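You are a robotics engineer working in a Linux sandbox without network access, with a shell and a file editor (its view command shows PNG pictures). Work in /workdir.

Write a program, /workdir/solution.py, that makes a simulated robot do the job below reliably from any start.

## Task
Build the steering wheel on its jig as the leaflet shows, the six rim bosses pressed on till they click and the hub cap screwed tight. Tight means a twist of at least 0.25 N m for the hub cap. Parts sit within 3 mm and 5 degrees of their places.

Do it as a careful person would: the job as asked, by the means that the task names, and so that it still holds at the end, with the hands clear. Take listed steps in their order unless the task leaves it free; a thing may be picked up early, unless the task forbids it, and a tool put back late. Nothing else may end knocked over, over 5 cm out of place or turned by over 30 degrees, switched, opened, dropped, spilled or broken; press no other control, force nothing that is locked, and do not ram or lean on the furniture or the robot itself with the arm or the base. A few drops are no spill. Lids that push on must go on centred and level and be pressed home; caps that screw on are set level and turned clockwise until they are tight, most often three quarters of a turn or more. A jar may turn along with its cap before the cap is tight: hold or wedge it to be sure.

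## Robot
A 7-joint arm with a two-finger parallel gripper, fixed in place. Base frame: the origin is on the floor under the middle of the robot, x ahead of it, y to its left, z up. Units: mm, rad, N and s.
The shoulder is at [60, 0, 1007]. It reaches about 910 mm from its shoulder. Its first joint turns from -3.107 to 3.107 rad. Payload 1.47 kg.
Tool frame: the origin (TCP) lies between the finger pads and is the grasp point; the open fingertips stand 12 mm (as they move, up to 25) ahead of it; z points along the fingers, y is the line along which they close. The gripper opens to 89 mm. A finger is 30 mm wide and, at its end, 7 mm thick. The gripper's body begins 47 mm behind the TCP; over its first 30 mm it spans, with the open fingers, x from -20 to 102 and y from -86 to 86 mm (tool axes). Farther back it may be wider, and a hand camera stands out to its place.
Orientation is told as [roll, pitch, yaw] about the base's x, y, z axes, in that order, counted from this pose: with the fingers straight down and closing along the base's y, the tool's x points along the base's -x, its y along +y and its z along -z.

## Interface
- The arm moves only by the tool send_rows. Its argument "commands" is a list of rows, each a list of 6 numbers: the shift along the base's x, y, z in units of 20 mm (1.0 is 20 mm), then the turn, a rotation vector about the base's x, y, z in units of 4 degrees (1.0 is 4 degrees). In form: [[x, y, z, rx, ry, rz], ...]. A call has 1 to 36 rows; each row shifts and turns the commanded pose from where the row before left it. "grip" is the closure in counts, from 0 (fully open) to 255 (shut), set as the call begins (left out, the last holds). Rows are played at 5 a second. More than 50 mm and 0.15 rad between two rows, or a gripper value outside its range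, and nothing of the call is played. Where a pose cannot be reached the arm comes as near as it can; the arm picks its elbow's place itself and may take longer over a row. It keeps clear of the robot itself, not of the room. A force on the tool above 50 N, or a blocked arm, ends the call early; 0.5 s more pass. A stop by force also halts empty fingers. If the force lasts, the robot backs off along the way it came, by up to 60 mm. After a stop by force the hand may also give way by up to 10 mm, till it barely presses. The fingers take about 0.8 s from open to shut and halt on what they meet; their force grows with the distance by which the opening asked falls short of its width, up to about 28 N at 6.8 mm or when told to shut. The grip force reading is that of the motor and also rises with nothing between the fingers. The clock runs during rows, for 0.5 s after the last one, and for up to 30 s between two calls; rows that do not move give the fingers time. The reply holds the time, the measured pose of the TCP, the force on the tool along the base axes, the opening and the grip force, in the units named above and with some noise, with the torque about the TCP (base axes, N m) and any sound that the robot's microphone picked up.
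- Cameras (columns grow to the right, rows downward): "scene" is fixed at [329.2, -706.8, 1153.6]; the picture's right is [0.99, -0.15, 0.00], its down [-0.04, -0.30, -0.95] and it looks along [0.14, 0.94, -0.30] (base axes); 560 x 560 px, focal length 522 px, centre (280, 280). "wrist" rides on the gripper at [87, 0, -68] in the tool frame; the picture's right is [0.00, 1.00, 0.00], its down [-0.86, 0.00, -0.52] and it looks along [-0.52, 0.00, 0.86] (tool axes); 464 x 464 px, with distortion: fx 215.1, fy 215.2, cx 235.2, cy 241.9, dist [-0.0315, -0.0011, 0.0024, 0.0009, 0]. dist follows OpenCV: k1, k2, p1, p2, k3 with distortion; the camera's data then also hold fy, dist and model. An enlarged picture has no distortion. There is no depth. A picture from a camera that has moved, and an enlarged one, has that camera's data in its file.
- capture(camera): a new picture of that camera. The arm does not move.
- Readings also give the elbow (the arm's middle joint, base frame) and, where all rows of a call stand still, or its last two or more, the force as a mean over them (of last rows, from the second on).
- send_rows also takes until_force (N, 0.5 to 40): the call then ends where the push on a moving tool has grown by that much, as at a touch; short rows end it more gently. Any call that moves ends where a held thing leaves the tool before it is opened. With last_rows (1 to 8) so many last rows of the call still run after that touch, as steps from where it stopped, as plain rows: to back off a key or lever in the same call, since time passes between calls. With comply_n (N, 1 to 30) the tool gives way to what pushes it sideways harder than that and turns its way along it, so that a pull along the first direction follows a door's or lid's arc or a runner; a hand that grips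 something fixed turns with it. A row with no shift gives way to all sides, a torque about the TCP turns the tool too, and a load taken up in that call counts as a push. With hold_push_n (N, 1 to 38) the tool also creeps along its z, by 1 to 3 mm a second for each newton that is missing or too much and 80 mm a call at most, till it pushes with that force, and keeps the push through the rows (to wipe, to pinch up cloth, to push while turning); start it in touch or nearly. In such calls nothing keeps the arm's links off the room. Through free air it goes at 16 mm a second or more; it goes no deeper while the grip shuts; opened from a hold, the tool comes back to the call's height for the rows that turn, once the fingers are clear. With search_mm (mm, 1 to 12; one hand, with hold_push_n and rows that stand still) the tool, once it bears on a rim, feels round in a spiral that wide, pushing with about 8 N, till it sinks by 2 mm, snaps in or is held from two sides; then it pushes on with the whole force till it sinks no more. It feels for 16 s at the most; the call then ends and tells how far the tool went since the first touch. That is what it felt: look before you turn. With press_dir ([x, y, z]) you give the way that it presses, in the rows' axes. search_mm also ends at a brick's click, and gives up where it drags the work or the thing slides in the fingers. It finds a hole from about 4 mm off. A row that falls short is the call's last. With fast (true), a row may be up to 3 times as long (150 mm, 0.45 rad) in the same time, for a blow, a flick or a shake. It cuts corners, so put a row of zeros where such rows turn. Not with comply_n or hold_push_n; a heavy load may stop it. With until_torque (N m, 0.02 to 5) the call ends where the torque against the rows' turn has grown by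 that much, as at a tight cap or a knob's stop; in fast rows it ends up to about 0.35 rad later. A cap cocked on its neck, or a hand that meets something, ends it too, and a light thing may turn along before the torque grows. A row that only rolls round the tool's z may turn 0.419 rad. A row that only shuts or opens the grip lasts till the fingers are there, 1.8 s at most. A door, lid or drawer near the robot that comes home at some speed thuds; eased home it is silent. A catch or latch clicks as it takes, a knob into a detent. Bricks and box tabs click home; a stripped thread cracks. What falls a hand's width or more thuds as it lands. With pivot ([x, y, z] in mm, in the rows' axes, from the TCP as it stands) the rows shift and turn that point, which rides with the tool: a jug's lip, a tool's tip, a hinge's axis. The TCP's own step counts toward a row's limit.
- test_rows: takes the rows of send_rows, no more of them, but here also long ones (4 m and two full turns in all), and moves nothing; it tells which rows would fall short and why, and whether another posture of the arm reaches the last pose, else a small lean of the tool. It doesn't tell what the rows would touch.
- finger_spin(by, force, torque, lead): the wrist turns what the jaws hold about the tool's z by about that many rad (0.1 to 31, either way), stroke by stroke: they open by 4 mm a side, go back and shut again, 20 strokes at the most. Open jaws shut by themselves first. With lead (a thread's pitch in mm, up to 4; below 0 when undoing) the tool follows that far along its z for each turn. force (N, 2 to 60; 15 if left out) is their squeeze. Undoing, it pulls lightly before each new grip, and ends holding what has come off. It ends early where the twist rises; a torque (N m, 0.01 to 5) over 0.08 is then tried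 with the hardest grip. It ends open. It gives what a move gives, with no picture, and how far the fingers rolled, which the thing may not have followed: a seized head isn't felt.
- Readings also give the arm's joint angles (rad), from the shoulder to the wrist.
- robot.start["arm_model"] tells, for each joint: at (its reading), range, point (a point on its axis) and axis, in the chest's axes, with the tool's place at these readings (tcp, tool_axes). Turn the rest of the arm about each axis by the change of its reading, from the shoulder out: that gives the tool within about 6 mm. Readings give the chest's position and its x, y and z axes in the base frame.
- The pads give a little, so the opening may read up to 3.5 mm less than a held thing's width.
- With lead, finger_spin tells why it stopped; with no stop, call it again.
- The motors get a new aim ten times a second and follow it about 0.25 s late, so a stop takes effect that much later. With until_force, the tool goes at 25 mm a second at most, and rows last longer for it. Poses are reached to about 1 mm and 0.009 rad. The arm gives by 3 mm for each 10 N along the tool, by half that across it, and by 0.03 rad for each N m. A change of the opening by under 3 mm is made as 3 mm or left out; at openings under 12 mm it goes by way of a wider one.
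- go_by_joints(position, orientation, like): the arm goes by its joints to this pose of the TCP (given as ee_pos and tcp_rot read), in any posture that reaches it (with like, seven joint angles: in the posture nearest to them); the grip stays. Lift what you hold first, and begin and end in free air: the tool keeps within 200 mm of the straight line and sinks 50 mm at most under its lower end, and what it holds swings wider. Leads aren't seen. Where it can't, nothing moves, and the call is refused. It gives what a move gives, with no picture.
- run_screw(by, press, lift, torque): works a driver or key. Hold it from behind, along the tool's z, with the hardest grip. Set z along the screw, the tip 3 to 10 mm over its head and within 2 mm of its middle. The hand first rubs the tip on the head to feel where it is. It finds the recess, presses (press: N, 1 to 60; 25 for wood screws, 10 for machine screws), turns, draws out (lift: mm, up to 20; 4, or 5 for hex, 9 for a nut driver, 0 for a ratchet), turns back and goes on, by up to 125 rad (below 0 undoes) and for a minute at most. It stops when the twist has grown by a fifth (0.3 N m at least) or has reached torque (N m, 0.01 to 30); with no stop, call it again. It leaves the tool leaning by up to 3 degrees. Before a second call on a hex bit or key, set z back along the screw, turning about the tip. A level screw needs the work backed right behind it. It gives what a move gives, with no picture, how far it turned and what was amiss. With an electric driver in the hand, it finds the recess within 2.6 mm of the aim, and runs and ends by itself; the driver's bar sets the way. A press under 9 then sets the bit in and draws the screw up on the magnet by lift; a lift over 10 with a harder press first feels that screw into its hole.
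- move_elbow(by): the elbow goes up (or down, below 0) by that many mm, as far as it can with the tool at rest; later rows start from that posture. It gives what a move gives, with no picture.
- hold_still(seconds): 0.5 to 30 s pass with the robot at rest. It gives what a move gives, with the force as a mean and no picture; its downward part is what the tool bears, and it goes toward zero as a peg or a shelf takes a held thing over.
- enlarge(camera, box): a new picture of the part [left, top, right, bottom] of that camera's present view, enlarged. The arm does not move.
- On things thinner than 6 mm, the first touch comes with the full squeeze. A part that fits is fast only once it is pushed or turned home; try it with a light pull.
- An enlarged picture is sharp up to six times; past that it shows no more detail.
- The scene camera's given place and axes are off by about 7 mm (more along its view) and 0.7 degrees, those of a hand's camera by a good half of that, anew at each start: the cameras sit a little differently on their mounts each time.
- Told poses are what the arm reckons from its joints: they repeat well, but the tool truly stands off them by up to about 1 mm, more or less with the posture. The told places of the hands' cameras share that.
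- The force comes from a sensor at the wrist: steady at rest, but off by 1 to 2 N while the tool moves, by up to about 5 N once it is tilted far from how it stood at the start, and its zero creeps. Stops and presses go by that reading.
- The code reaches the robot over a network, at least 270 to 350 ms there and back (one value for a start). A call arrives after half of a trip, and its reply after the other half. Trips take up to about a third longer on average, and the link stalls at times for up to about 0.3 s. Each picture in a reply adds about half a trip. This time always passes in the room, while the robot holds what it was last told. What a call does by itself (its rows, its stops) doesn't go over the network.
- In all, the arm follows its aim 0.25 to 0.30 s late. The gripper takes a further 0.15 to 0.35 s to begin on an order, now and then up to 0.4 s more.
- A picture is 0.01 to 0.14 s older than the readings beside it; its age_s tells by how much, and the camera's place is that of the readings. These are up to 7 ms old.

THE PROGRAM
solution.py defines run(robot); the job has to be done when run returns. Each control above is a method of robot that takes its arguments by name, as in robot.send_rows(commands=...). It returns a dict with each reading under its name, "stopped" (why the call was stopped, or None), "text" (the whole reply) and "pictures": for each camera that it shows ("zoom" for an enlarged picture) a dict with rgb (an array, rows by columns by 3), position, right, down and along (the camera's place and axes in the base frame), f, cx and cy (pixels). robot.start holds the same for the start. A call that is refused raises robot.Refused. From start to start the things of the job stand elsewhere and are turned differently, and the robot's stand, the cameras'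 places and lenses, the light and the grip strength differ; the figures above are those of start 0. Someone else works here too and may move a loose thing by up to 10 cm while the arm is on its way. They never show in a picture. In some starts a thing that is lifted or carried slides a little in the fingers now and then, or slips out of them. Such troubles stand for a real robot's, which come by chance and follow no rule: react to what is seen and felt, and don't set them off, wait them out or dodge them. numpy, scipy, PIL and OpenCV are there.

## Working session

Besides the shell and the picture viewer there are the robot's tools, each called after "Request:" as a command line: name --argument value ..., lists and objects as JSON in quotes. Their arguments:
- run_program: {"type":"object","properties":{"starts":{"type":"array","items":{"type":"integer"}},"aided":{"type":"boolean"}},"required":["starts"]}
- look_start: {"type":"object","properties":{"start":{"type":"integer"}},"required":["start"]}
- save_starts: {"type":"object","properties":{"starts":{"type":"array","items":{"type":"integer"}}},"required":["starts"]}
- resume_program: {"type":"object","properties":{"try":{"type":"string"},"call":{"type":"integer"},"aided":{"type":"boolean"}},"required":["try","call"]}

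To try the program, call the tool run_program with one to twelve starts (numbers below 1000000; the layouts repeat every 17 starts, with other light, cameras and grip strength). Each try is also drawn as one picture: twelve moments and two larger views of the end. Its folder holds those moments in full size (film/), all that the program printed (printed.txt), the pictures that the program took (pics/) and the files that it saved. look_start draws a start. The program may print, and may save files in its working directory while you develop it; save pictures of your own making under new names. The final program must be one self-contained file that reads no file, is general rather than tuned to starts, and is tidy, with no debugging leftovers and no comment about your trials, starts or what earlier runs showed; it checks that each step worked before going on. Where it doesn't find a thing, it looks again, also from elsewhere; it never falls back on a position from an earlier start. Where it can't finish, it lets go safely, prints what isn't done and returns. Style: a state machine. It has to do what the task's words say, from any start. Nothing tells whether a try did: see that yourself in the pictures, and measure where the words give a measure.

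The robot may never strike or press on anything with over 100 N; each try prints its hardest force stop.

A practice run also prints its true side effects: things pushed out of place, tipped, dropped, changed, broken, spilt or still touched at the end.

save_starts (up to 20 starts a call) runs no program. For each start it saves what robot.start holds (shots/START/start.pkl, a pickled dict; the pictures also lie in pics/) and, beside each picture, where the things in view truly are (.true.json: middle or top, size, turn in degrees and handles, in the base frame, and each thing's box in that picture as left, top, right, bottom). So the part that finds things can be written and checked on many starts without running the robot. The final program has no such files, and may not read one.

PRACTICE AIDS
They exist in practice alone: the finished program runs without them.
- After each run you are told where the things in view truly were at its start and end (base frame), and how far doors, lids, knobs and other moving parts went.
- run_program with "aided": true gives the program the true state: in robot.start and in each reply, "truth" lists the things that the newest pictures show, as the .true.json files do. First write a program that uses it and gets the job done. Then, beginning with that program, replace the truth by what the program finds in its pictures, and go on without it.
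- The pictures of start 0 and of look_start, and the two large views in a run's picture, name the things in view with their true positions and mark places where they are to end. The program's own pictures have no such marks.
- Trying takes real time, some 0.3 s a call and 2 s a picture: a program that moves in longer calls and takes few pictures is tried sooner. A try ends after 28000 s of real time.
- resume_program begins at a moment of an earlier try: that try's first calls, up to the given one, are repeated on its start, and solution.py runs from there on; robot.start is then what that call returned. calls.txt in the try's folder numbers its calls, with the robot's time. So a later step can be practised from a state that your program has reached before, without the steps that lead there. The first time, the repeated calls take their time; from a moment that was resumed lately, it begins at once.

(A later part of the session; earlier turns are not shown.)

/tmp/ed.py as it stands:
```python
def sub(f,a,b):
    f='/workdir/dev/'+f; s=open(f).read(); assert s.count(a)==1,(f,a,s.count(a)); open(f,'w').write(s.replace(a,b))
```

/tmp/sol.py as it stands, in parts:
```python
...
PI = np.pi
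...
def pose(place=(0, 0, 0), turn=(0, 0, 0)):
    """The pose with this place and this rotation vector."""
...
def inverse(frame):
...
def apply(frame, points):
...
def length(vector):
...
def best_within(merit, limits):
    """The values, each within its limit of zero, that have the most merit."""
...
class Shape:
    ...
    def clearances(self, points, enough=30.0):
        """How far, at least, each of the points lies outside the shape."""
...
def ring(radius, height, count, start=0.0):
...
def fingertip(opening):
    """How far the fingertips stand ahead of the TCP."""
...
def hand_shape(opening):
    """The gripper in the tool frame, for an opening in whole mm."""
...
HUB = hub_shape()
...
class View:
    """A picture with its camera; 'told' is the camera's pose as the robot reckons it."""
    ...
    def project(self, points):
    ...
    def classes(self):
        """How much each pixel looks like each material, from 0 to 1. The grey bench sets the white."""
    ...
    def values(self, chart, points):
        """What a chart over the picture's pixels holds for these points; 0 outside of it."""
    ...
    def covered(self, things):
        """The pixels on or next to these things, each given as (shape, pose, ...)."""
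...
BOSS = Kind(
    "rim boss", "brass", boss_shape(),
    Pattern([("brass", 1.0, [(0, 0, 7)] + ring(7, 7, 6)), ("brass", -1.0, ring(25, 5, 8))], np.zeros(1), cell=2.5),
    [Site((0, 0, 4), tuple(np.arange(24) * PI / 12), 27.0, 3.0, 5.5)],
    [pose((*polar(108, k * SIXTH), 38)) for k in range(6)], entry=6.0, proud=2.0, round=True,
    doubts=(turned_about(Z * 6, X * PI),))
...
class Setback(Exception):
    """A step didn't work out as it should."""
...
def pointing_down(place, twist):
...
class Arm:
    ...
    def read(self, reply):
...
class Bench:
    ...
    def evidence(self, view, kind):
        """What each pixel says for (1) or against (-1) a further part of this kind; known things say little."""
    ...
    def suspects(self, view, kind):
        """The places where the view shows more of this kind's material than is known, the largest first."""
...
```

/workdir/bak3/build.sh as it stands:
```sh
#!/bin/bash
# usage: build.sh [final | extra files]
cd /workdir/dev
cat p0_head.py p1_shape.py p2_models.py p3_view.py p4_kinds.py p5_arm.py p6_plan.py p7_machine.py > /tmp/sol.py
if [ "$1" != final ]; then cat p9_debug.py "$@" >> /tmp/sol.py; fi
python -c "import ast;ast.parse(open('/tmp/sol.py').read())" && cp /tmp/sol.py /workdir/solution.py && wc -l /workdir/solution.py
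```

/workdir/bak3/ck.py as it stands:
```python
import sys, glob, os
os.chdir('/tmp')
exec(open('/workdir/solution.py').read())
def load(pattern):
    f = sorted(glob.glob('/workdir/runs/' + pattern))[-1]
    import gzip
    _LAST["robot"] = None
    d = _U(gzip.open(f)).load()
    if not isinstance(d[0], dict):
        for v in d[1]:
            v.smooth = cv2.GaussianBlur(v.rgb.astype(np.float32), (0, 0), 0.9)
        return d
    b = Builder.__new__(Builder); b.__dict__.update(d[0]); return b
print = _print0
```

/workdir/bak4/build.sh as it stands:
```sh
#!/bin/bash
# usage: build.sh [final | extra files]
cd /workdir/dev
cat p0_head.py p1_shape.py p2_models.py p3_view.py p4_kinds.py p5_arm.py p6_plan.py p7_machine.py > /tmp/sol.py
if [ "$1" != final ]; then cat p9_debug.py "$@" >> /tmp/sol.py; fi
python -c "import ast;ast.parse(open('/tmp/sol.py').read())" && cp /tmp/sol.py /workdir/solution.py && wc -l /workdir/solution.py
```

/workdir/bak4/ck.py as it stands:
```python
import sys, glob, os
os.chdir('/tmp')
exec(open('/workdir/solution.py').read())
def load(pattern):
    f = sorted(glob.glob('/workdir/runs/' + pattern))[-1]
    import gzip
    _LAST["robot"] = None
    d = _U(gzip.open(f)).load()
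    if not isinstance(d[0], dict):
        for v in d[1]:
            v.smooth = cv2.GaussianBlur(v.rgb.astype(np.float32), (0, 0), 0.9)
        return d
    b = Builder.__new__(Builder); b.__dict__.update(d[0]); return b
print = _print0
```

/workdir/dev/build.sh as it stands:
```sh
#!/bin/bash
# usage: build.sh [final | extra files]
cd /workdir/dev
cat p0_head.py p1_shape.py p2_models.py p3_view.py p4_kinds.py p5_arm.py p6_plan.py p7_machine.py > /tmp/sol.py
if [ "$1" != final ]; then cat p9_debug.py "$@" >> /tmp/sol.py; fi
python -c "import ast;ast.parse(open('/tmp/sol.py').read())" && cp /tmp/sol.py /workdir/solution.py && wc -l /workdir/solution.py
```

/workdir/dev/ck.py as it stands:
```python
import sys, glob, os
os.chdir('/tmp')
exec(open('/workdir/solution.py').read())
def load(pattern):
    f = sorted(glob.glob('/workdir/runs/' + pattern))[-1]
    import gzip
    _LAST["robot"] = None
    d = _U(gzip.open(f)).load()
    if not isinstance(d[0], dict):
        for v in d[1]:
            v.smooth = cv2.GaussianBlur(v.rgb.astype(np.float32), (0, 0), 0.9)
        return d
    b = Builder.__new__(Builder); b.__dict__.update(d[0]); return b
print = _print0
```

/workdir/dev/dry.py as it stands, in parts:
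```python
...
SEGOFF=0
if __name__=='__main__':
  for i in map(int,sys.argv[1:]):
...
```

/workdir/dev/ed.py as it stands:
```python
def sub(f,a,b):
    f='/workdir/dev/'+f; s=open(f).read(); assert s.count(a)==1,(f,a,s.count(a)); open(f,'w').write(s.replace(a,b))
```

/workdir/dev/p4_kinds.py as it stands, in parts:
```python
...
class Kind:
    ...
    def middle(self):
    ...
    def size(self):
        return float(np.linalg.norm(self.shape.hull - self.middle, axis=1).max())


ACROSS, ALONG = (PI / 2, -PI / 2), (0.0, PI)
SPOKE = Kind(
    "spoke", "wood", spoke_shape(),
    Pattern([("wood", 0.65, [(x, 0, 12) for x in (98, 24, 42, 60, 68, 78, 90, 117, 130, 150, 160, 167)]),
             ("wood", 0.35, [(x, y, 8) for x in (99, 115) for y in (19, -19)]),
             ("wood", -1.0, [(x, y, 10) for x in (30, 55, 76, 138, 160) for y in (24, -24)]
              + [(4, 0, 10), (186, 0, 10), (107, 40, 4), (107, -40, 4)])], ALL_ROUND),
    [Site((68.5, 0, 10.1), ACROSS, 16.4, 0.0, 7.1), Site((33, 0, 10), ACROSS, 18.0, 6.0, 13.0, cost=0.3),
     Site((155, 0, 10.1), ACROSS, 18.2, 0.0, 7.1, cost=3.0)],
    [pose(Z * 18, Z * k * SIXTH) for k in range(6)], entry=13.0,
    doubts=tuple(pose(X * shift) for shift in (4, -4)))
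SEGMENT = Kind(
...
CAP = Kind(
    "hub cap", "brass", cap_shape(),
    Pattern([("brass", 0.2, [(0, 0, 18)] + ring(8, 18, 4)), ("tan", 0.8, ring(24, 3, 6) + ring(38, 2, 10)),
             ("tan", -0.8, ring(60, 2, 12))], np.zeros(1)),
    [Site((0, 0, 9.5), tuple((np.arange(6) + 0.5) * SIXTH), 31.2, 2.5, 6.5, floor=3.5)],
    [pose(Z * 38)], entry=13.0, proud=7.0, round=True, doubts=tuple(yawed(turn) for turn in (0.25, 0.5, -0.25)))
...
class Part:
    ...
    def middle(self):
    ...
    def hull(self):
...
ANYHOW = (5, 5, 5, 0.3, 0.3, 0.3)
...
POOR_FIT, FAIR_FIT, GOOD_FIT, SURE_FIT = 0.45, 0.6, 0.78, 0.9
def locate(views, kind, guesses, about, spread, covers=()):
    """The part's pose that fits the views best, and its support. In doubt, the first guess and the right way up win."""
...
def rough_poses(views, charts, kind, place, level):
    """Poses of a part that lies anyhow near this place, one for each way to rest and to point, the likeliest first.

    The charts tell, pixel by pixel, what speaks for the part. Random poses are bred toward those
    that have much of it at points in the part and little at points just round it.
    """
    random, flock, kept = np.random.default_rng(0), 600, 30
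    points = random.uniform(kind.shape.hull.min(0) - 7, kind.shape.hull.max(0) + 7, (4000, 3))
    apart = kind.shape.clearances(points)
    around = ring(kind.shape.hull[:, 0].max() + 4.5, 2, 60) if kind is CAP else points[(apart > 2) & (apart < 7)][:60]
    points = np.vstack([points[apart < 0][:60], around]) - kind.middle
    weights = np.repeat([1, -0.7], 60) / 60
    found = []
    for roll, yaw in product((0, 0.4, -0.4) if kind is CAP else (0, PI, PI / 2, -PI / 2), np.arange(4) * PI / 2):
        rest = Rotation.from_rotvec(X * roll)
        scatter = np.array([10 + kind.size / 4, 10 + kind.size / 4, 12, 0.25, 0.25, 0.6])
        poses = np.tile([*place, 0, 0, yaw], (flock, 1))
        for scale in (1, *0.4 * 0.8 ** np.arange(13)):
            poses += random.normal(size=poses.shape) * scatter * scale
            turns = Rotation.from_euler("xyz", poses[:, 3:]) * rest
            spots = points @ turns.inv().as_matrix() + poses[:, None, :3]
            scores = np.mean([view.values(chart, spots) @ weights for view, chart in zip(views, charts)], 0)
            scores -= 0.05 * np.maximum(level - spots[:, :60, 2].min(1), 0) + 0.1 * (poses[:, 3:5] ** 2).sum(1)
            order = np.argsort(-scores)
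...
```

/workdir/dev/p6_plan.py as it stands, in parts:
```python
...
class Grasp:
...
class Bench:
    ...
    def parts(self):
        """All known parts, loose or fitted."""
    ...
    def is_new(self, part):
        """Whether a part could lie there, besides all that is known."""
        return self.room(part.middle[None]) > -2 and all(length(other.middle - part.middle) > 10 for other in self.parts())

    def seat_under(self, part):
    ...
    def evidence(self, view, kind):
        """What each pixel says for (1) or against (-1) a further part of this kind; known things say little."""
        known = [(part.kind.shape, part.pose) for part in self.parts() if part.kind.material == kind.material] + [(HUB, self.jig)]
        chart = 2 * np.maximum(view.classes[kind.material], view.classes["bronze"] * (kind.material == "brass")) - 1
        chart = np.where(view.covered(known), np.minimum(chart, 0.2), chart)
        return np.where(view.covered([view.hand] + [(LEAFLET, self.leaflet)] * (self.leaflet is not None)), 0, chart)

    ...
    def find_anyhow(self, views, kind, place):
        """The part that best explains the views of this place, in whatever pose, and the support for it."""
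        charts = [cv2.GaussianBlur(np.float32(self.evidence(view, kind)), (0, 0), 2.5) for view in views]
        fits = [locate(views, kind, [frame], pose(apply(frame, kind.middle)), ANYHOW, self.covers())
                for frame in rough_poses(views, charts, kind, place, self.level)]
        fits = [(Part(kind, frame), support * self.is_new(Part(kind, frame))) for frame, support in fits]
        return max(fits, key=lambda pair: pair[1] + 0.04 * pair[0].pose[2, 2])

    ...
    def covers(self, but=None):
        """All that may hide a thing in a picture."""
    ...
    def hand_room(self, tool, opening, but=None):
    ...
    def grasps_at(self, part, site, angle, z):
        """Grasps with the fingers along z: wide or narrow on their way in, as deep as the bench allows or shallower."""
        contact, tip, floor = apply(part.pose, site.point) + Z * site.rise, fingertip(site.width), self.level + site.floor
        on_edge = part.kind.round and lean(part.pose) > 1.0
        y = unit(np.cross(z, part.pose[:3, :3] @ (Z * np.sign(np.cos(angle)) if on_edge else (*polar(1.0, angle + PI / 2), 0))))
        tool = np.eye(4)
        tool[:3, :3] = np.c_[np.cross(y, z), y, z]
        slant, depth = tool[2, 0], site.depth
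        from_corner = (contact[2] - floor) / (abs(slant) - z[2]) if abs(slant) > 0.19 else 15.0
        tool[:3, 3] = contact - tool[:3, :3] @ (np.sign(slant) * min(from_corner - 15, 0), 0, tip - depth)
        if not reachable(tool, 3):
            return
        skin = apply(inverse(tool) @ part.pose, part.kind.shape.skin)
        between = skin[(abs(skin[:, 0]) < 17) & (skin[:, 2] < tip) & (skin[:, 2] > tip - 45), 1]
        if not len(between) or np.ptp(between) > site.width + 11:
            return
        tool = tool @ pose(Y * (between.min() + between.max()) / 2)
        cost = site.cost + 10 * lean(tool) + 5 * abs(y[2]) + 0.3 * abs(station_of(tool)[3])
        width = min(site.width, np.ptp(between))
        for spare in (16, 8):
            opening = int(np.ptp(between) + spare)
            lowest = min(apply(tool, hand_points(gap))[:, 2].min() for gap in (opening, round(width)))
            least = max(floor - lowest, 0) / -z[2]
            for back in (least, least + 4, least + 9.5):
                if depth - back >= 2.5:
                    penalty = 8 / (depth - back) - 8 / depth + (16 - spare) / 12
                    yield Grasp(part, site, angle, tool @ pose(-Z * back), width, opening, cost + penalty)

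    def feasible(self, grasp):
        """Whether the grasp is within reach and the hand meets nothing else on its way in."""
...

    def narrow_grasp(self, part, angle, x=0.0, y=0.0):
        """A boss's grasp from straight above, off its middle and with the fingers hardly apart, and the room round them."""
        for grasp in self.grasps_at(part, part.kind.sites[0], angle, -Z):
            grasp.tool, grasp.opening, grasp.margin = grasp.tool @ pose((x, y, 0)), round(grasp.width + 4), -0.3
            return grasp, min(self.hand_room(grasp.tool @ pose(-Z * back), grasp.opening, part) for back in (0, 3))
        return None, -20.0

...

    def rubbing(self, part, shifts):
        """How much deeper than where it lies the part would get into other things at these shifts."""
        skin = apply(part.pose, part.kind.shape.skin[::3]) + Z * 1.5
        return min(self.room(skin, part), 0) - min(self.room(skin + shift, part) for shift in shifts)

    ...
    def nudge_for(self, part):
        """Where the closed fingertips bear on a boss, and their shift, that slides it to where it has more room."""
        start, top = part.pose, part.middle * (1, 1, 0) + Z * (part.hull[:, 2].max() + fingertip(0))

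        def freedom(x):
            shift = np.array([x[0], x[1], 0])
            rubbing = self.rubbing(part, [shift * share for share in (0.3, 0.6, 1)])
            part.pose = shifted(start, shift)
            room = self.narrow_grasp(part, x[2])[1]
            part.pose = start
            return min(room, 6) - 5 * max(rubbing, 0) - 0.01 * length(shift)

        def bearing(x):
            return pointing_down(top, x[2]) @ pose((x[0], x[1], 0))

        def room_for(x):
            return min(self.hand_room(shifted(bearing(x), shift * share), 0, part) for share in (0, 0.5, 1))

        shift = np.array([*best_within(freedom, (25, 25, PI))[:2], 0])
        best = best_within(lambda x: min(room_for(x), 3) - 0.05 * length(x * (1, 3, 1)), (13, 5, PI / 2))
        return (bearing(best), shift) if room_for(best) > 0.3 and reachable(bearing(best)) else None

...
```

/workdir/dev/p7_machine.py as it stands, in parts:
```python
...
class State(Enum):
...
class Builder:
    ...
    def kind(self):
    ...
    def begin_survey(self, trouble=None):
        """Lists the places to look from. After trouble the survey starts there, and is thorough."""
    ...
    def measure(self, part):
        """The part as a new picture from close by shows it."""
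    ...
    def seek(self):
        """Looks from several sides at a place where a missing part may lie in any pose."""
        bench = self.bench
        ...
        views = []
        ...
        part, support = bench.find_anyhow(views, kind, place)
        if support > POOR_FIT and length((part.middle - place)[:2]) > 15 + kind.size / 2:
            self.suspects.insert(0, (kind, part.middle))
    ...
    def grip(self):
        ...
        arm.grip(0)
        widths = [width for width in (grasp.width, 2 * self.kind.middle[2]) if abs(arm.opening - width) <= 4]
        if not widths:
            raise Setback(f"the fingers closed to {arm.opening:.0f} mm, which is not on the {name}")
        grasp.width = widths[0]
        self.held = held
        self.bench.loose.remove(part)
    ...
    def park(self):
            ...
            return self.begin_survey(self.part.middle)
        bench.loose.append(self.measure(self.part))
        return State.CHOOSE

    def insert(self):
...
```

View /tmp/m.jpg

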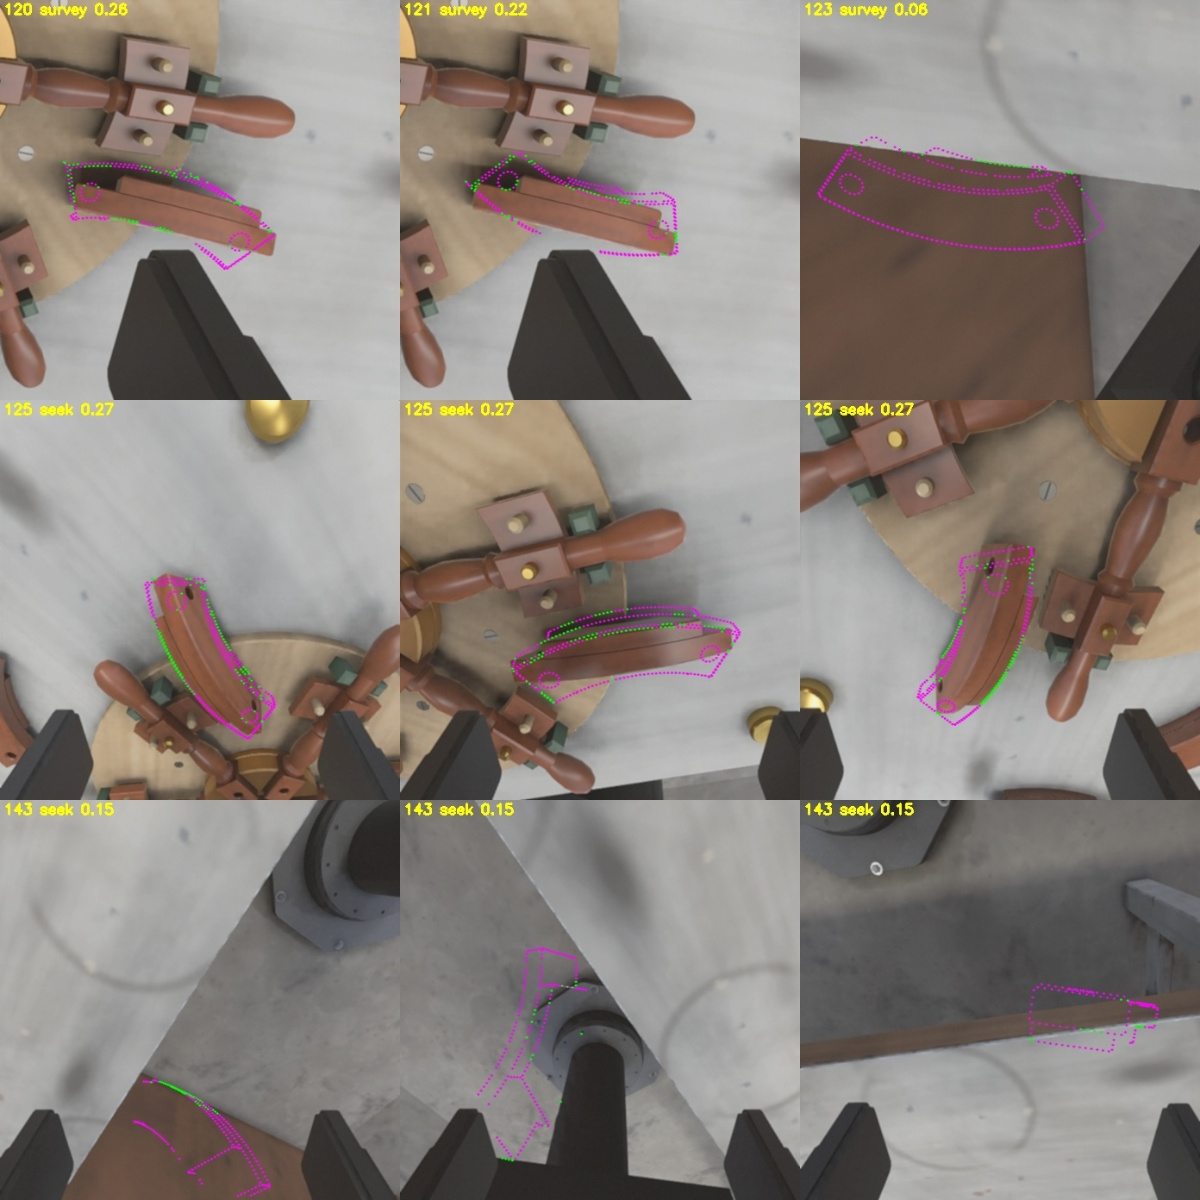

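```bash
cd /workdir/runs/037_start105; cat > /tmp/br.sh <<'E'
#!/bin/bash
# brief log between two call numbers
awk -v a=$2 -v b=$3 '/^   #/{split($1,x,"#"); n=x[2]+0; next} n>=a && n<=b && !/^   fit/ && !/^   gap/ && !/^== (seek|survey|grip|carry|recover|check|choose)/ {sub(/real [0-9]+/,""); print n, $0}' /workdir/runs/$1/log.txt | cut -c1-${4:-120}
E
chmod +x /tmp/br.sh; /tmp/br.sh 037_start105 340 960 | grep -v "SEEK.* 0\.[0-3]"
```

```text
343 DROP rim segment rjig 103
344 CARRY: dropped
355    SEEK gment 0.82 up 1.0 z 9 rjig 371
355 == look  rim segment at [618.46 352.06 750.17] r660 fetch False lean 0 twist 0.41 open 45 site [107.25   0.     4.  
365 == insert  seat 5 twist 0.32
373 == look  rim segment at [715.56 133.68 750.17] r669 fetch False lean 0 twist 0.78 open 45 site [107.25  -0.     4.  
383 == insert  seat 1 twist -0.27
391 == look  rim segment at [ 18.56 643.02 750.17] r644 fetch False lean 0 twist -0.83 open 45 site [107.25  -0.     4. 
393 LOOK: the rim segment isn't where it was
410 SEEK gment 0.47 up -0.6 z 48 rjig 90
416 SEEK gment 0.49 up -0.1 z 59 rjig 48
458 SEEK gment 0.68 up -1.0 z 23 rjig 104
464 SEEK gment 0.89 up 1.0 z 48 rjig 40
470 SEEK gment 0.54 up 1.0 z 48 rjig 55
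526 SEEK gment 0.72 up 1.0 z 48 rjig 44
548 SEEK gment 0.86 up 1.0 z 48 rjig 41
572 == look  rim segment at [556.43 -16.85 749.64] r497 fetch False lean 0 twist 1.07 open 45 site [107.23  -0.     4.  
583 == insert  seat 2 twist 0.72
591 == look  rim segment at [384.77 110.48 750.17] r343 fetch False lean 0 twist -1.90 open 45 site [107.25  -0.     4. 
601 == insert  seat 4 twist -0.69
609 == look  rim segment at [769.43 -77.31 750.17] r714 fetch False lean 5 twist 1.08 open 46 site [108.04   0.49   4.02
619 == insert  seat 0 twist -1.55
706 SEEK gment 0.86 up 1.0 z 47 rjig 41
712    SEEK gment 0.41 up 0.9 z 55 rjig 47
718 SEEK gment 0.65 up 0.9 z 18 rjig 104
724 SEEK gment 0.70 up 1.0 z 28 rjig 104
724 == look  rim segment at [296.87 251.13 767.76] r345 fetch False lean 0 twist 1.36 open 45 site [107.26   0.06   4.  
732 == park  
740 == look  rim segment at [414.22  66.26 750.17] r360 fetch False lean 0 twist -0.98 open 45 site [107.25   0.     4. 
750 == insert  seat 3 twist 1.59
758 == inspect  
769 INSPECT: a rim segment is no longer seen on its seat
779    SEEK gment 0.40 up 0.9 z 44 rjig 73
813 SEEK gment 0.57 up -1.0 z 56 rjig 45
846 SEEK gment 0.51 up 1.0 z 51 rjig 43
865 SEEK gment 0.72 up 1.0 z 27 rjig 104
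865 == look  rim segment at [477.11 269.78 767.47] r497 fetch False lean 0 twist 0.59 open 45 site [107.34   0.03   4.  
873 == park  
881 == look  rim segment at [440.61  88.3  750.17] r391 fetch False lean 0 twist 0.01 open 45 site [107.25  -0.     4.  
891 == insert  seat 0 twist -1.55
899 == inspect  
911 INSPECT: a rim segment is no longer seen on its seat
923 SEEK gment 0.79 up 1.0 z 27 rjig 104
923 == look  rim segment at [322.36 226.04 767.66] r346 fetch False lean 0 twist -1.33 open 45 site [107.32  -0.05   4. 
925 == look  rim segment at [333.46 219.16 767.76] r350 fetch True lean 0 twist -1.41 open 45 site [105.57 -19.25   4.  
938 GRIP: the fingers met something on their way to the rim segment
947 SEEK gment 0.88 up 0.7 z 47 rjig 48
947 == look  rim segment at [351.48 274.15 787.36] r400 fetch True lean 16 twist 0.42 open 50 site [110.34   0.72   4.3 
954 GRIP: the fingers closed to 34 mm, which is not on the rim segment
```

```bash
/tmp/br.sh 037_start104 600 1116 100 | grep -v "SEEK.* 0\.[0-3]" | head -70
```

```text
602 SEEK  boss 0.97 up -1.0 z 18 rjig 82
608 SEEK  boss 0.96 up -1.0 z 18 rjig 71
640 == look  rim boss at [359.05  -1.35 758.19] r299 fetch True lean 0 twist 0.03 open 31 site [-0.6
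648 == park  
690 == look  rim boss at [ 326.04 -195.35  746.47] r330 fetch True lean 24 twist 0.12 open 43 site [
698 == park  
746 == look  rim boss at [ 327.98 -197.63  752.97] r333 fetch True lean 16 twist 1.31 open 42 site [
754 == park  
762 == look  rim boss at [ 323.88 -197.44  746.47] r330 fetch False lean 0 twist 0.01 open 43 site [
772 == insert  seat 3 twist 0.08
780 == press  
788 == nudge  
794 == look  rim boss at [475.85  66.21 758.54] r421 fetch True lean 0 twist -2.28 open 31 site [ 0.
802 == park  
845 == look  rim boss at [446.59 231.06 746.47] r450 fetch True lean 24 twist -0.02 open 43 site [-8
853 == park  
895 == look  rim boss at [452.1  213.24 746.47] r446 fetch True lean 24 twist 0.03 open 43 site [-8.
903 == park  
930 SEEK  boss 0.76 up -0.0 z 13 rjig 241
953 == look  rim boss at [488.44 237.74 753.2 ] r490 fetch True lean 16 twist -1.57 open 42 site [-0
962 == park  
1004 == look  rim boss at [478.5  235.78 746.47] r480 fetch False lean 0 twist 0.01 open 43 site [-0
1012 == park  
1020 == look  rim boss at [446.9  229.95 746.47] r450 fetch False lean 0 twist -0.01 open 43 site [-
1030 == insert  seat 1 twist -0.11
1038 == press  
1114 No further rim boss is to be found.
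1114 == give_up  
1116 spoke: done
1116 rim segment: done
1116 rim boss: NOT DONE, 1 of 6 not fitted
1116 hub cap: NOT DONE, 1 of 1 not fitted
```

View /workdir/runs/037_start104/film.png

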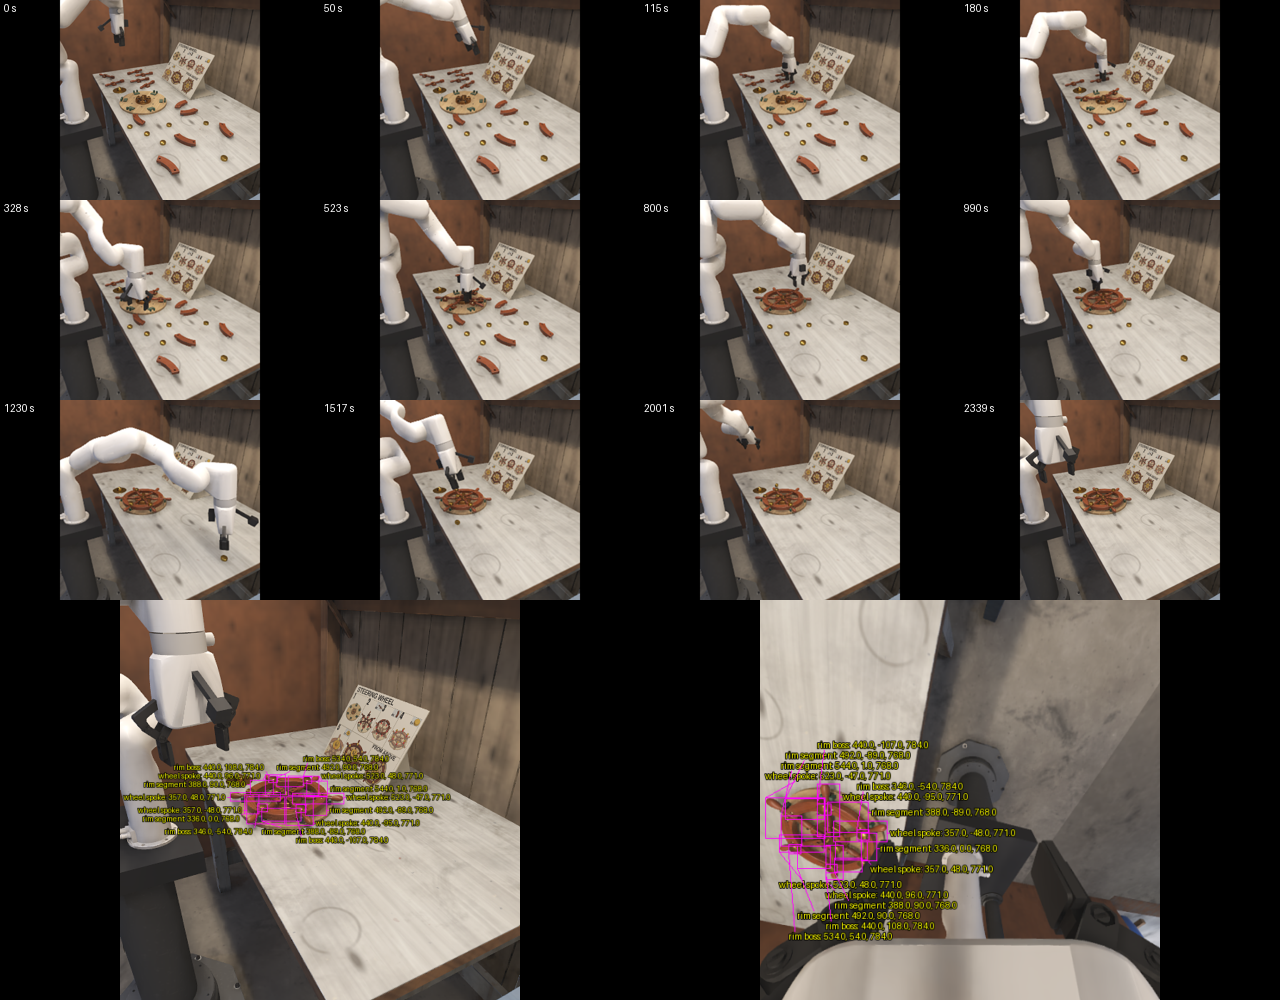

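```bash
/tmp/br.sh 037_start104 400 610 100; /tmp/br.sh 037_start104 1038 1116 100
```

```text
403 == inspect  
412 == look  rim boss at [ 641.1  -349.24  746.47] r678 fetch False lean 0 twist 0.02 open 43 site [
423 DROP rim boss rjig 108
424 CARRY: dropped
433 SEEK  boss 0.89 up -1.0 z 18 rjig 70
433 == look  rim boss at [ 339.44 -295.35  746.47] r407 fetch False lean 0 twist 0.03 open 42 site [
444 DROP rim boss rjig 26
445 CARRY: dropped
453 SEEK  boss 0.94 up -1.0 z 18 rjig 70
461 SEEK  boss 0.87 up 1.0 z 43 rjig 128
461 == look  rim boss at [ 437.28 -126.93  783.66] r398 fetch False lean 10 twist -1.04 open 42 site
471 == insert  seat 2 twist -0.00
479 == press  
489 == look  rim boss at [ 284.39 -206.61  746.47] r305 fetch False lean 0 twist -0.04 open 42 site 
499 DROP rim boss rjig 108
500 CARRY: dropped
502 == look  rim boss at [ 347.51 -162.74  746.47] r330 fetch False lean 0 twist -0.01 open 43 site 
513 == insert  seat 5 twist 0.02
521 == press  
530 == look  rim boss at [ 465.44 -279.41  746.47] r492 fetch False lean 0 twist 0.08 open 43 site [
539 == insert  seat 4 twist -0.06
547 == press  
555 == look  rim boss at [ 377.42 -384.29  746.47] r498 fetch False lean 0 twist 0.10 open 42 site [
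565 DROP rim boss rjig 108
566 CARRY: dropped
575 SEEK  boss 0.97 up -1.0 z 18 rjig 81
581 SEEK  boss 0.92 up -1.0 z 18 rjig 70
581 == look  rim boss at [ 549.95 -573.86  746.47] r755 fetch False lean 9 twist 0.08 open 42 site [
592 DROP rim boss rjig 108
593 CARRY: dropped
602 SEEK  boss 0.97 up -1.0 z 18 rjig 82
608 SEEK  boss 0.96 up -1.0 z 18 rjig 71
1038 == press  
1114 No further rim boss is to be found.
1114 == give_up  
1116 spoke: done
1116 rim segment: done
1116 rim boss: NOT DONE, 1 of 6 not fitted
1116 hub cap: NOT DONE, 1 of 1 not fitted
```

```bash
cd /workdir/runs/037_start104; grep -n "#104[6-9]\|#105[0-5]" log.txt | cut -c1-130; ls pics | tail -70 | head -12; ls ck10[3-9]*
```

```text
1827:   #1046 t2191 send_ 3 {} p[534.4  56.6 814.8] F[-9.2 -1.9 24. ] Mz-0.05 op0.0 q[ 0.4  0.3 -0.3  2.2  0.1  0.7  0. ] az0.1 he
1828:   #1047 t2193 send_ 4 {} p[531.5  56.3 831. ] F[-0.3 -0.6 -0.5] Mz-0.03 op0.0 q[ 0.4  0.2 -0.3  2.2  0.1  0.7  0. ] az0.1 
1831:   #1048 t2196 send_ 6 {'grip': 1} p[458.    0.4 970.6] F[-0.2 -0.3 -0.7] Mz-0.01 op88.8 q[ 0.3 -0.5 -0.3  2.6 -0.2  0.7  0.2
1833:   #1050 t2199 send_ 9 {'grip': 1} p[453.2  13.4 970.6] F[-0.1 -0.2 -0.7] Mz-0.02 op88.8 q[ 0.6 -0.5 -0.6  2.5 -0.1  0.8 -0.7
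1835:   #1052 t2204 send_ 15 {'grip': 1} p[452.8 -11.1 971.3] F[-0.2 -0.4 -1. ] Mz0.01 op88.8 q[ 0.1 -0.4 -0.   2.5 -0.3  0.9  1.1
1837:   #1054 t2207 send_ 9 {'grip': 1} p[ 410.2    1.3 1001.2] F[ 0.  -0.5 -0.7] Mz-0.02 op88.8 q[ 0.3 -0.5 -0.3  2.4 -0.1  1.2  
920_zoom.json
920_zoom.png
927_zoom.json
927_zoom.png
928_zoom.json
928_zoom.png
930_zoom.json
930_zoom.png
932_zoom.json
932_zoom.png
934_zoom.json
934_zoom.png
ck1030_insert.pk
ck1037_check.pk
ck1039_press.pk
ck1047_choose.pk
```

```bash
cd /workdir/runs/037_start104; cat > /tmp/t6.py <<'E'
exec(open('/workdir/dev/ck.py').read())
import json
from PIL import Image
def pic(run,n,b):
    d=json.load(open(f'/workdir/runs/{run}/pics/{n:03d}_zoom.json')); d['rgb']=np.array(Image.open(f'/workdir/runs/{run}/pics/{n:03d}_zoom.png'))
    d=dict(d, **d.get('camera',{})) if isinstance(d.get('camera'),dict) else d
    v=View(d); v.camera=v.told@b.arm.correction; v.tool=v.told@inverse(b.arm.mount); v.hand=(hand_shape(89),v.tool,1.5); return v
if __name__=='__main__':
    run=sys.argv[1]; b=load(run+'/'+sys.argv[2]); B=b.bench; ims=[]
    for n in map(int,sys.argv[3:]):
        v=pic(run,n,b); print(n,[apply(inverse(B.jig),p).round() for p in B.suspects(v,BOSS)])
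        c=v.project(B.jig[:3,3]+Z*20); M=np.array([[2.2,0,220-2.2*c[0]],[0,2.2,220-2.2*c[1]]])
        ims.append(np.vstack([cv2.warpAffine(i,M,(440,440)) for i in (np.clip((v.rgb/255.)**0.75*255,0,255).astype(np.uint8),np.repeat(np.uint8((B.evidence(v,BOSS)+1)*127)[...,None],3,2))]))
    cv2.imwrite('/tmp/m.jpg',np.hstack(ims)[...,::-1])
E
cd /workdir/dev; ./build.sh; ls /workdir/runs/037_start104/pics | grep "^10[45].*png"; python /tmp/t6.py 037_start104 ck1047_choose.pk 1049 1051 1053
```

```text
2126 /workdir/solution.py
1041_zoom.png
1043_zoom.png
1045_zoom.png
1047_zoom.png
1049_zoom.png
1051_zoom.png
1053_zoom.png
1055_zoom.png
1057_zoom.png
1049 [array([-90., 222.,  20.])]
1051 []
1053 [array([-78., 210.,  20.])]
```

View /tmp/m.jpg

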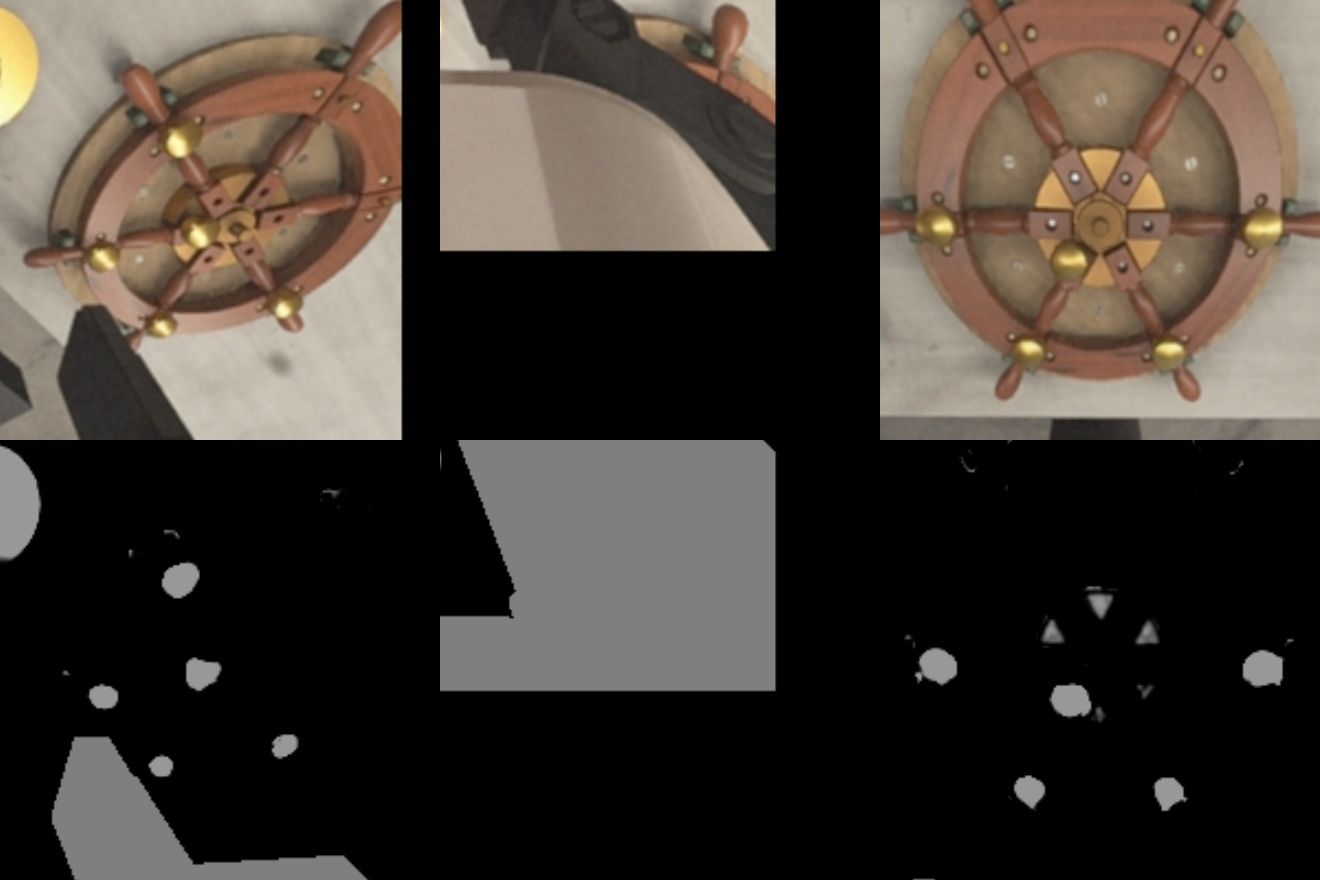

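```bash
cd /workdir/dev; cat > /tmp/e7.py <<'E'
from ed import sub
sub('p4_kinds.py', '''        return float(np.linalg.norm(self.shape.hull - self.middle, axis=1).max())
''', '''        return float(np.linalg.norm(self.shape.hull - self.middle, axis=1).max())

    @cached_property
    def extent(self):
        return np.ptp(self.shape.hull, axis=0)

    @cached_property
    def probes(self):
        """Sixty points in the part, and sixty just round it."""
        points = self.middle + np.random.default_rng(0).uniform(-1, 1, (4000, 3)) * (self.extent / 2 + 7)
        apart = self.shape.clearances(points)
        around = ring(self.extent[0] / 2 + 4.5, 2, 60) if self is CAP else points[(apart > 2) & (apart < 7)][:60]
        return points[apart < 0][:60], np.array(around)
''')
sub('p4_kinds.py', '''    points = random.uniform(kind.shape.hull.min(0) - 7, kind.shape.hull.max(0) + 7, (4000, 3))
    apart = kind.shape.clearances(points)
    around = ring(kind.shape.hull[:, 0].max() + 4.5, 2, 60) if kind is CAP else points[(apart > 2) & (apart < 7)][:60]
    points = np.vstack([points[apart < 0][:60], around]) - kind.middle
    weights = np.repeat([1, -0.7], 60) / 60
''', '''    points, weights = np.vstack(kind.probes) - kind.middle, np.repeat([1, -0.7], 60) / 60
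''')
sub('p4_kinds.py', "        rest = Rotation.from_rotvec(X * roll)\n", "        rest = Rotation.from_rotvec(np.eye(3)[kind.extent.argmax()] * roll)\n")
sub('p6_plan.py', '''        return self.room(part.middle[None]) > -2 and all(length(other.middle - part.middle) > 10 for other in self.parts())
''', '''        return np.mean([self.room(point[None]) < -1 for point in apply(part.pose, part.kind.probes[0])]) < 0.15
''')
sub('p6_plan.py', '''        known = [(part.kind.shape, part.pose) for part in self.parts() if part.kind.material == kind.material] + [(HUB, self.jig)]
        chart = 2 * np.maximum(view.classes[kind.material], view.classes["bronze"] * (kind.material == "brass")) - 1
        chart = np.where(view.covered(known), np.minimum(chart, 0.2), chart)
''', '''        known = {material: view.covered([(p.kind.shape, p.pose) for p in self.parts() if p.kind.material == material])
                 for material in ("wood", "brass")}
        hub = view.covered([(HUB, self.jig)]) & ~known["wood"]
        chart = 2 * np.maximum(view.classes[kind.material], view.classes["bronze"] * (kind.material == "brass")) - 1
        chart = np.where(known[kind.material] | hub, np.minimum(chart, 0.2), chart)
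''')
sub('p6_plan.py', '''        fits = [locate(views, kind, [frame], pose(apply(frame, kind.middle)), ANYHOW, self.covers())
                for frame in rough_poses(views, charts, kind, place, self.level)]
        fits = [(Part(kind, frame), support * self.is_new(Part(kind, frame))) for frame, support in fits]
''', '''        fits = []
        for guess in rough_poses(views, charts, kind, place, self.level):
            frame, support = locate(views, kind, [guess], pose(apply(guess, kind.middle)), ANYHOW, self.covers())
            shown = max(view.values(chart, apply(frame, kind.probes[0])).mean() for view, chart in zip(views, charts))
            fits.append((Part(kind, frame), support * (shown > 0.05 and self.is_new(Part(kind, frame)))))
''')
sub('p7_machine.py', "        if support > POOR_FIT and length(", "        if POOR_FIT < support < GOOD_FIT and length(")
sub('p6_plan.py', '''        width = min(site.width, np.ptp(between))
        for spare in (16, 8):
            opening = int(np.ptp(between) + spare)
''', '''        width = np.ptp(between)
        for spare in (16, 8):
            opening = int(width + spare)
''')
sub('p7_machine.py', '''        widths = [width for width in (grasp.width, 2 * self.kind.middle[2]) if abs(arm.opening - width) <= 4]
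        if not widths:
            raise Setback(f"the fingers closed to {arm.opening:.0f} mm, which is not on the {name}")
        grasp.width = widths[0]
''', '''        if not min(grasp.site.width, *self.kind.extent) - 4 < arm.opening < grasp.width + 3:
            raise Setback(f"the fingers closed to {arm.opening:.0f} mm, which is not on the {name}")
        grasp.width = arm.opening + 1
''')
s=open('p6_plan.py').read()
a=s.index('    def narrow_grasp'); b=s.index('    def rubbing')
s=s[:a]+'''    def narrow_grasp(self, part, twist, x=0.0, y=0.0):
        """A boss's grasp from straight above, with the fingers hardly apart, and the room round them."""
        tool = pointing_down(part.middle, twist)
        across = apply(inverse(tool), part.hull)[:, 1]
        width, depth = np.ptp(across), min(part.middle[2] - part.hull[:, 2].min() - 1.5, 4.5)
        tool = tool @ pose((x, y + (across.min() + across.max()) / 2, depth - fingertip(width)))
        grasp = Grasp(part, part.kind.sites[0], 0.0, tool, width, round(width + 4), abs(x), margin=-0.3)
        return grasp, min(self.hand_room(tool @ pose(-Z * back), grasp.opening, part) for back in (0, 3))

    def tight_grasp(self, part):
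        """The grasp that has the most room round a boss in a narrow place, if that is enough."""
        best = best_within(lambda x: min(self.narrow_grasp(part, *x)[1], 3) - 0.003 * x[1] ** 2, (PI / 2, 12, 0.5))
        grasp, room = self.narrow_grasp(part, *best)
        return grasp if room > grasp.margin and self.feasible(grasp) else None

'''+s[b:]
open('p6_plan.py','w').write(s)
sub('p6_plan.py', "best_within(freedom, (25, 25, PI))", "best_within(freedom, (25, 25, PI / 2))")
sub('p7_machine.py', '''        bench.loose.append(self.measure(self.part))
        return State.CHOOSE
''', '''        bench.loose.append(self.measure(self.part))
        return self.begin_survey(bench.jig[:3, 3]) if self.retries >= 3 else State.CHOOSE
''')
E
python /tmp/e7.py; ./build.sh; ls /workdir/runs/037_start100/ck06*choose*; python /tmp/t3.py 037_start100/ck0619_choose.pk 037_start100/ck0635_choose.pk 029_start44/ck1385_choose.pk 029_start43/ck0776_choose.pk; python /tmp/t6.py 037_start104 ck1047_choose.pk 1049 1051 1053
```

```text
2139 /workdir/solution.py
/workdir/runs/037_start100/ck0606_choose.pk
/workdir/runs/037_start100/ck0619_choose.pk
/workdir/runs/037_start100/ck0635_choose.pk
/workdir/runs/037_start100/ck0642_choose.pk
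/workdir/runs/037_start100/ck0660_choose.pk
/workdir/runs/037_start100/ck0678_choose.pk
/workdir/runs/037_start100/ck0694_choose.pk
037_start100/ck0619_choose.pk [-65.06  53.81  24.65] r 84 a 20 up -0.01
 fetch None 3.0
 tight None 4.9
 nudge (array([16.45,  3.69,  0.  ]), array([ 0.97,  0.89, 37.73])) 13.0
  then r 69 a 26 tight (16, np.float64(3.241909881330713))
037_start100/ck0635_choose.pk [-72.81  47.77  24.68] r 87 a 27 up -0.25
 fetch None 2.1
 tight None 3.6
 nudge (array([12.58, 11.39,  0.  ]), array([ 8.48,  7.7 , 38.81])) 11.7
  then r 70 a 27 tight (20, np.float64(1.5650339368690283))
029_start44/ck1385_choose.pk [ 61.62 147.48   6.  ] r 160 a 7 up 1.0
 fetch None 0.5
 tight (31, np.float64(2.2115206505164906)) 3.1
  out [array([12.,  0.,  1.]), array([12.,  0.,  8.]), array([12.,  0., 32.])]
 nudge (array([  2.28, -16.17,   0.  ]), array([ 6.74, -0.05, 30.23])) 8.4
  then r 176 a 7 tight (30, np.float64(5.449889345385117))
029_start44/ck1385_choose.pk [ 77.33 -20.01  18.22] r 80 a -15 up -1.0
 fetch None 2.3
 tight None 5.0
 nudge (array([ 2.35, 21.34,  0.  ]), array([ 2.73,  7.52, 30.31])) 13.8
  then r 75 a 30 tight (31, np.float64(1.2334596092656085))
029_start43/ck0776_choose.pk [-94.76 124.97   6.  ] r 157 a 7 up 1.0
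 fetch None 1.0
 tight (30, np.float64(1.6499769360690948)) 5.5
  out [array([12.,  0.,  1.]), array([12.,  0.,  8.]), array([12.,  0., 32.])]
 nudge (array([ 12.23, -14.68,   0.  ]), array([ 5.89,  5.16, 30.23])) 8.1
  then r 176 a 6 tight (31, np.float64(5.635469154055798))
1049 [array([-13., -13.,  20.]), array([-90., 222.,  20.])]
1051 []
1053 [array([-78., 210.,  20.]), array([-36.,   1.,  20.])]
```

```bash
cd /workdir; ls; ls dev; ls runs | tail -20; wc -l dev/p*.py
```

```text
bak1
bak2
bak3
bak4
dev
pics
runs
shots
solution.py
start0
build.sh
cal0.py
ck.py
data.py
devfit.py
dry.py
ed.py
f1.py
f2.py
f3.py
f4.py
lib0.py
mont.py
o2.py
o3.py
o4.py
ortho.py
p0_head.py
p1_shape.py
p2_models.py
p3_view.py
p4_kinds.py
p5_arm.py
p6_plan.py
p7_machine.py
p9_debug.py
resume.sh
shapes_dev.py
x_drop.py
x_few.py
029_start41
029_start42
029_start43
029_start44
029_start45
030_start0
031_start0
032_start44
033_start44
034_start44
035_start44
036_start44
037_start100
037_start101
037_start102
037_start103
037_start104
037_start105
037_start106
037_start107
   100 dev/p0_head.py
   145 dev/p1_shape.py
   159 dev/p2_models.py
   237 dev/p3_view.py
   157 dev/p4_kinds.py
   167 dev/p5_arm.py
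   417 dev/p6_plan.py
   569 dev/p7_machine.py
   188 dev/p9_debug.py
  2139 total
```

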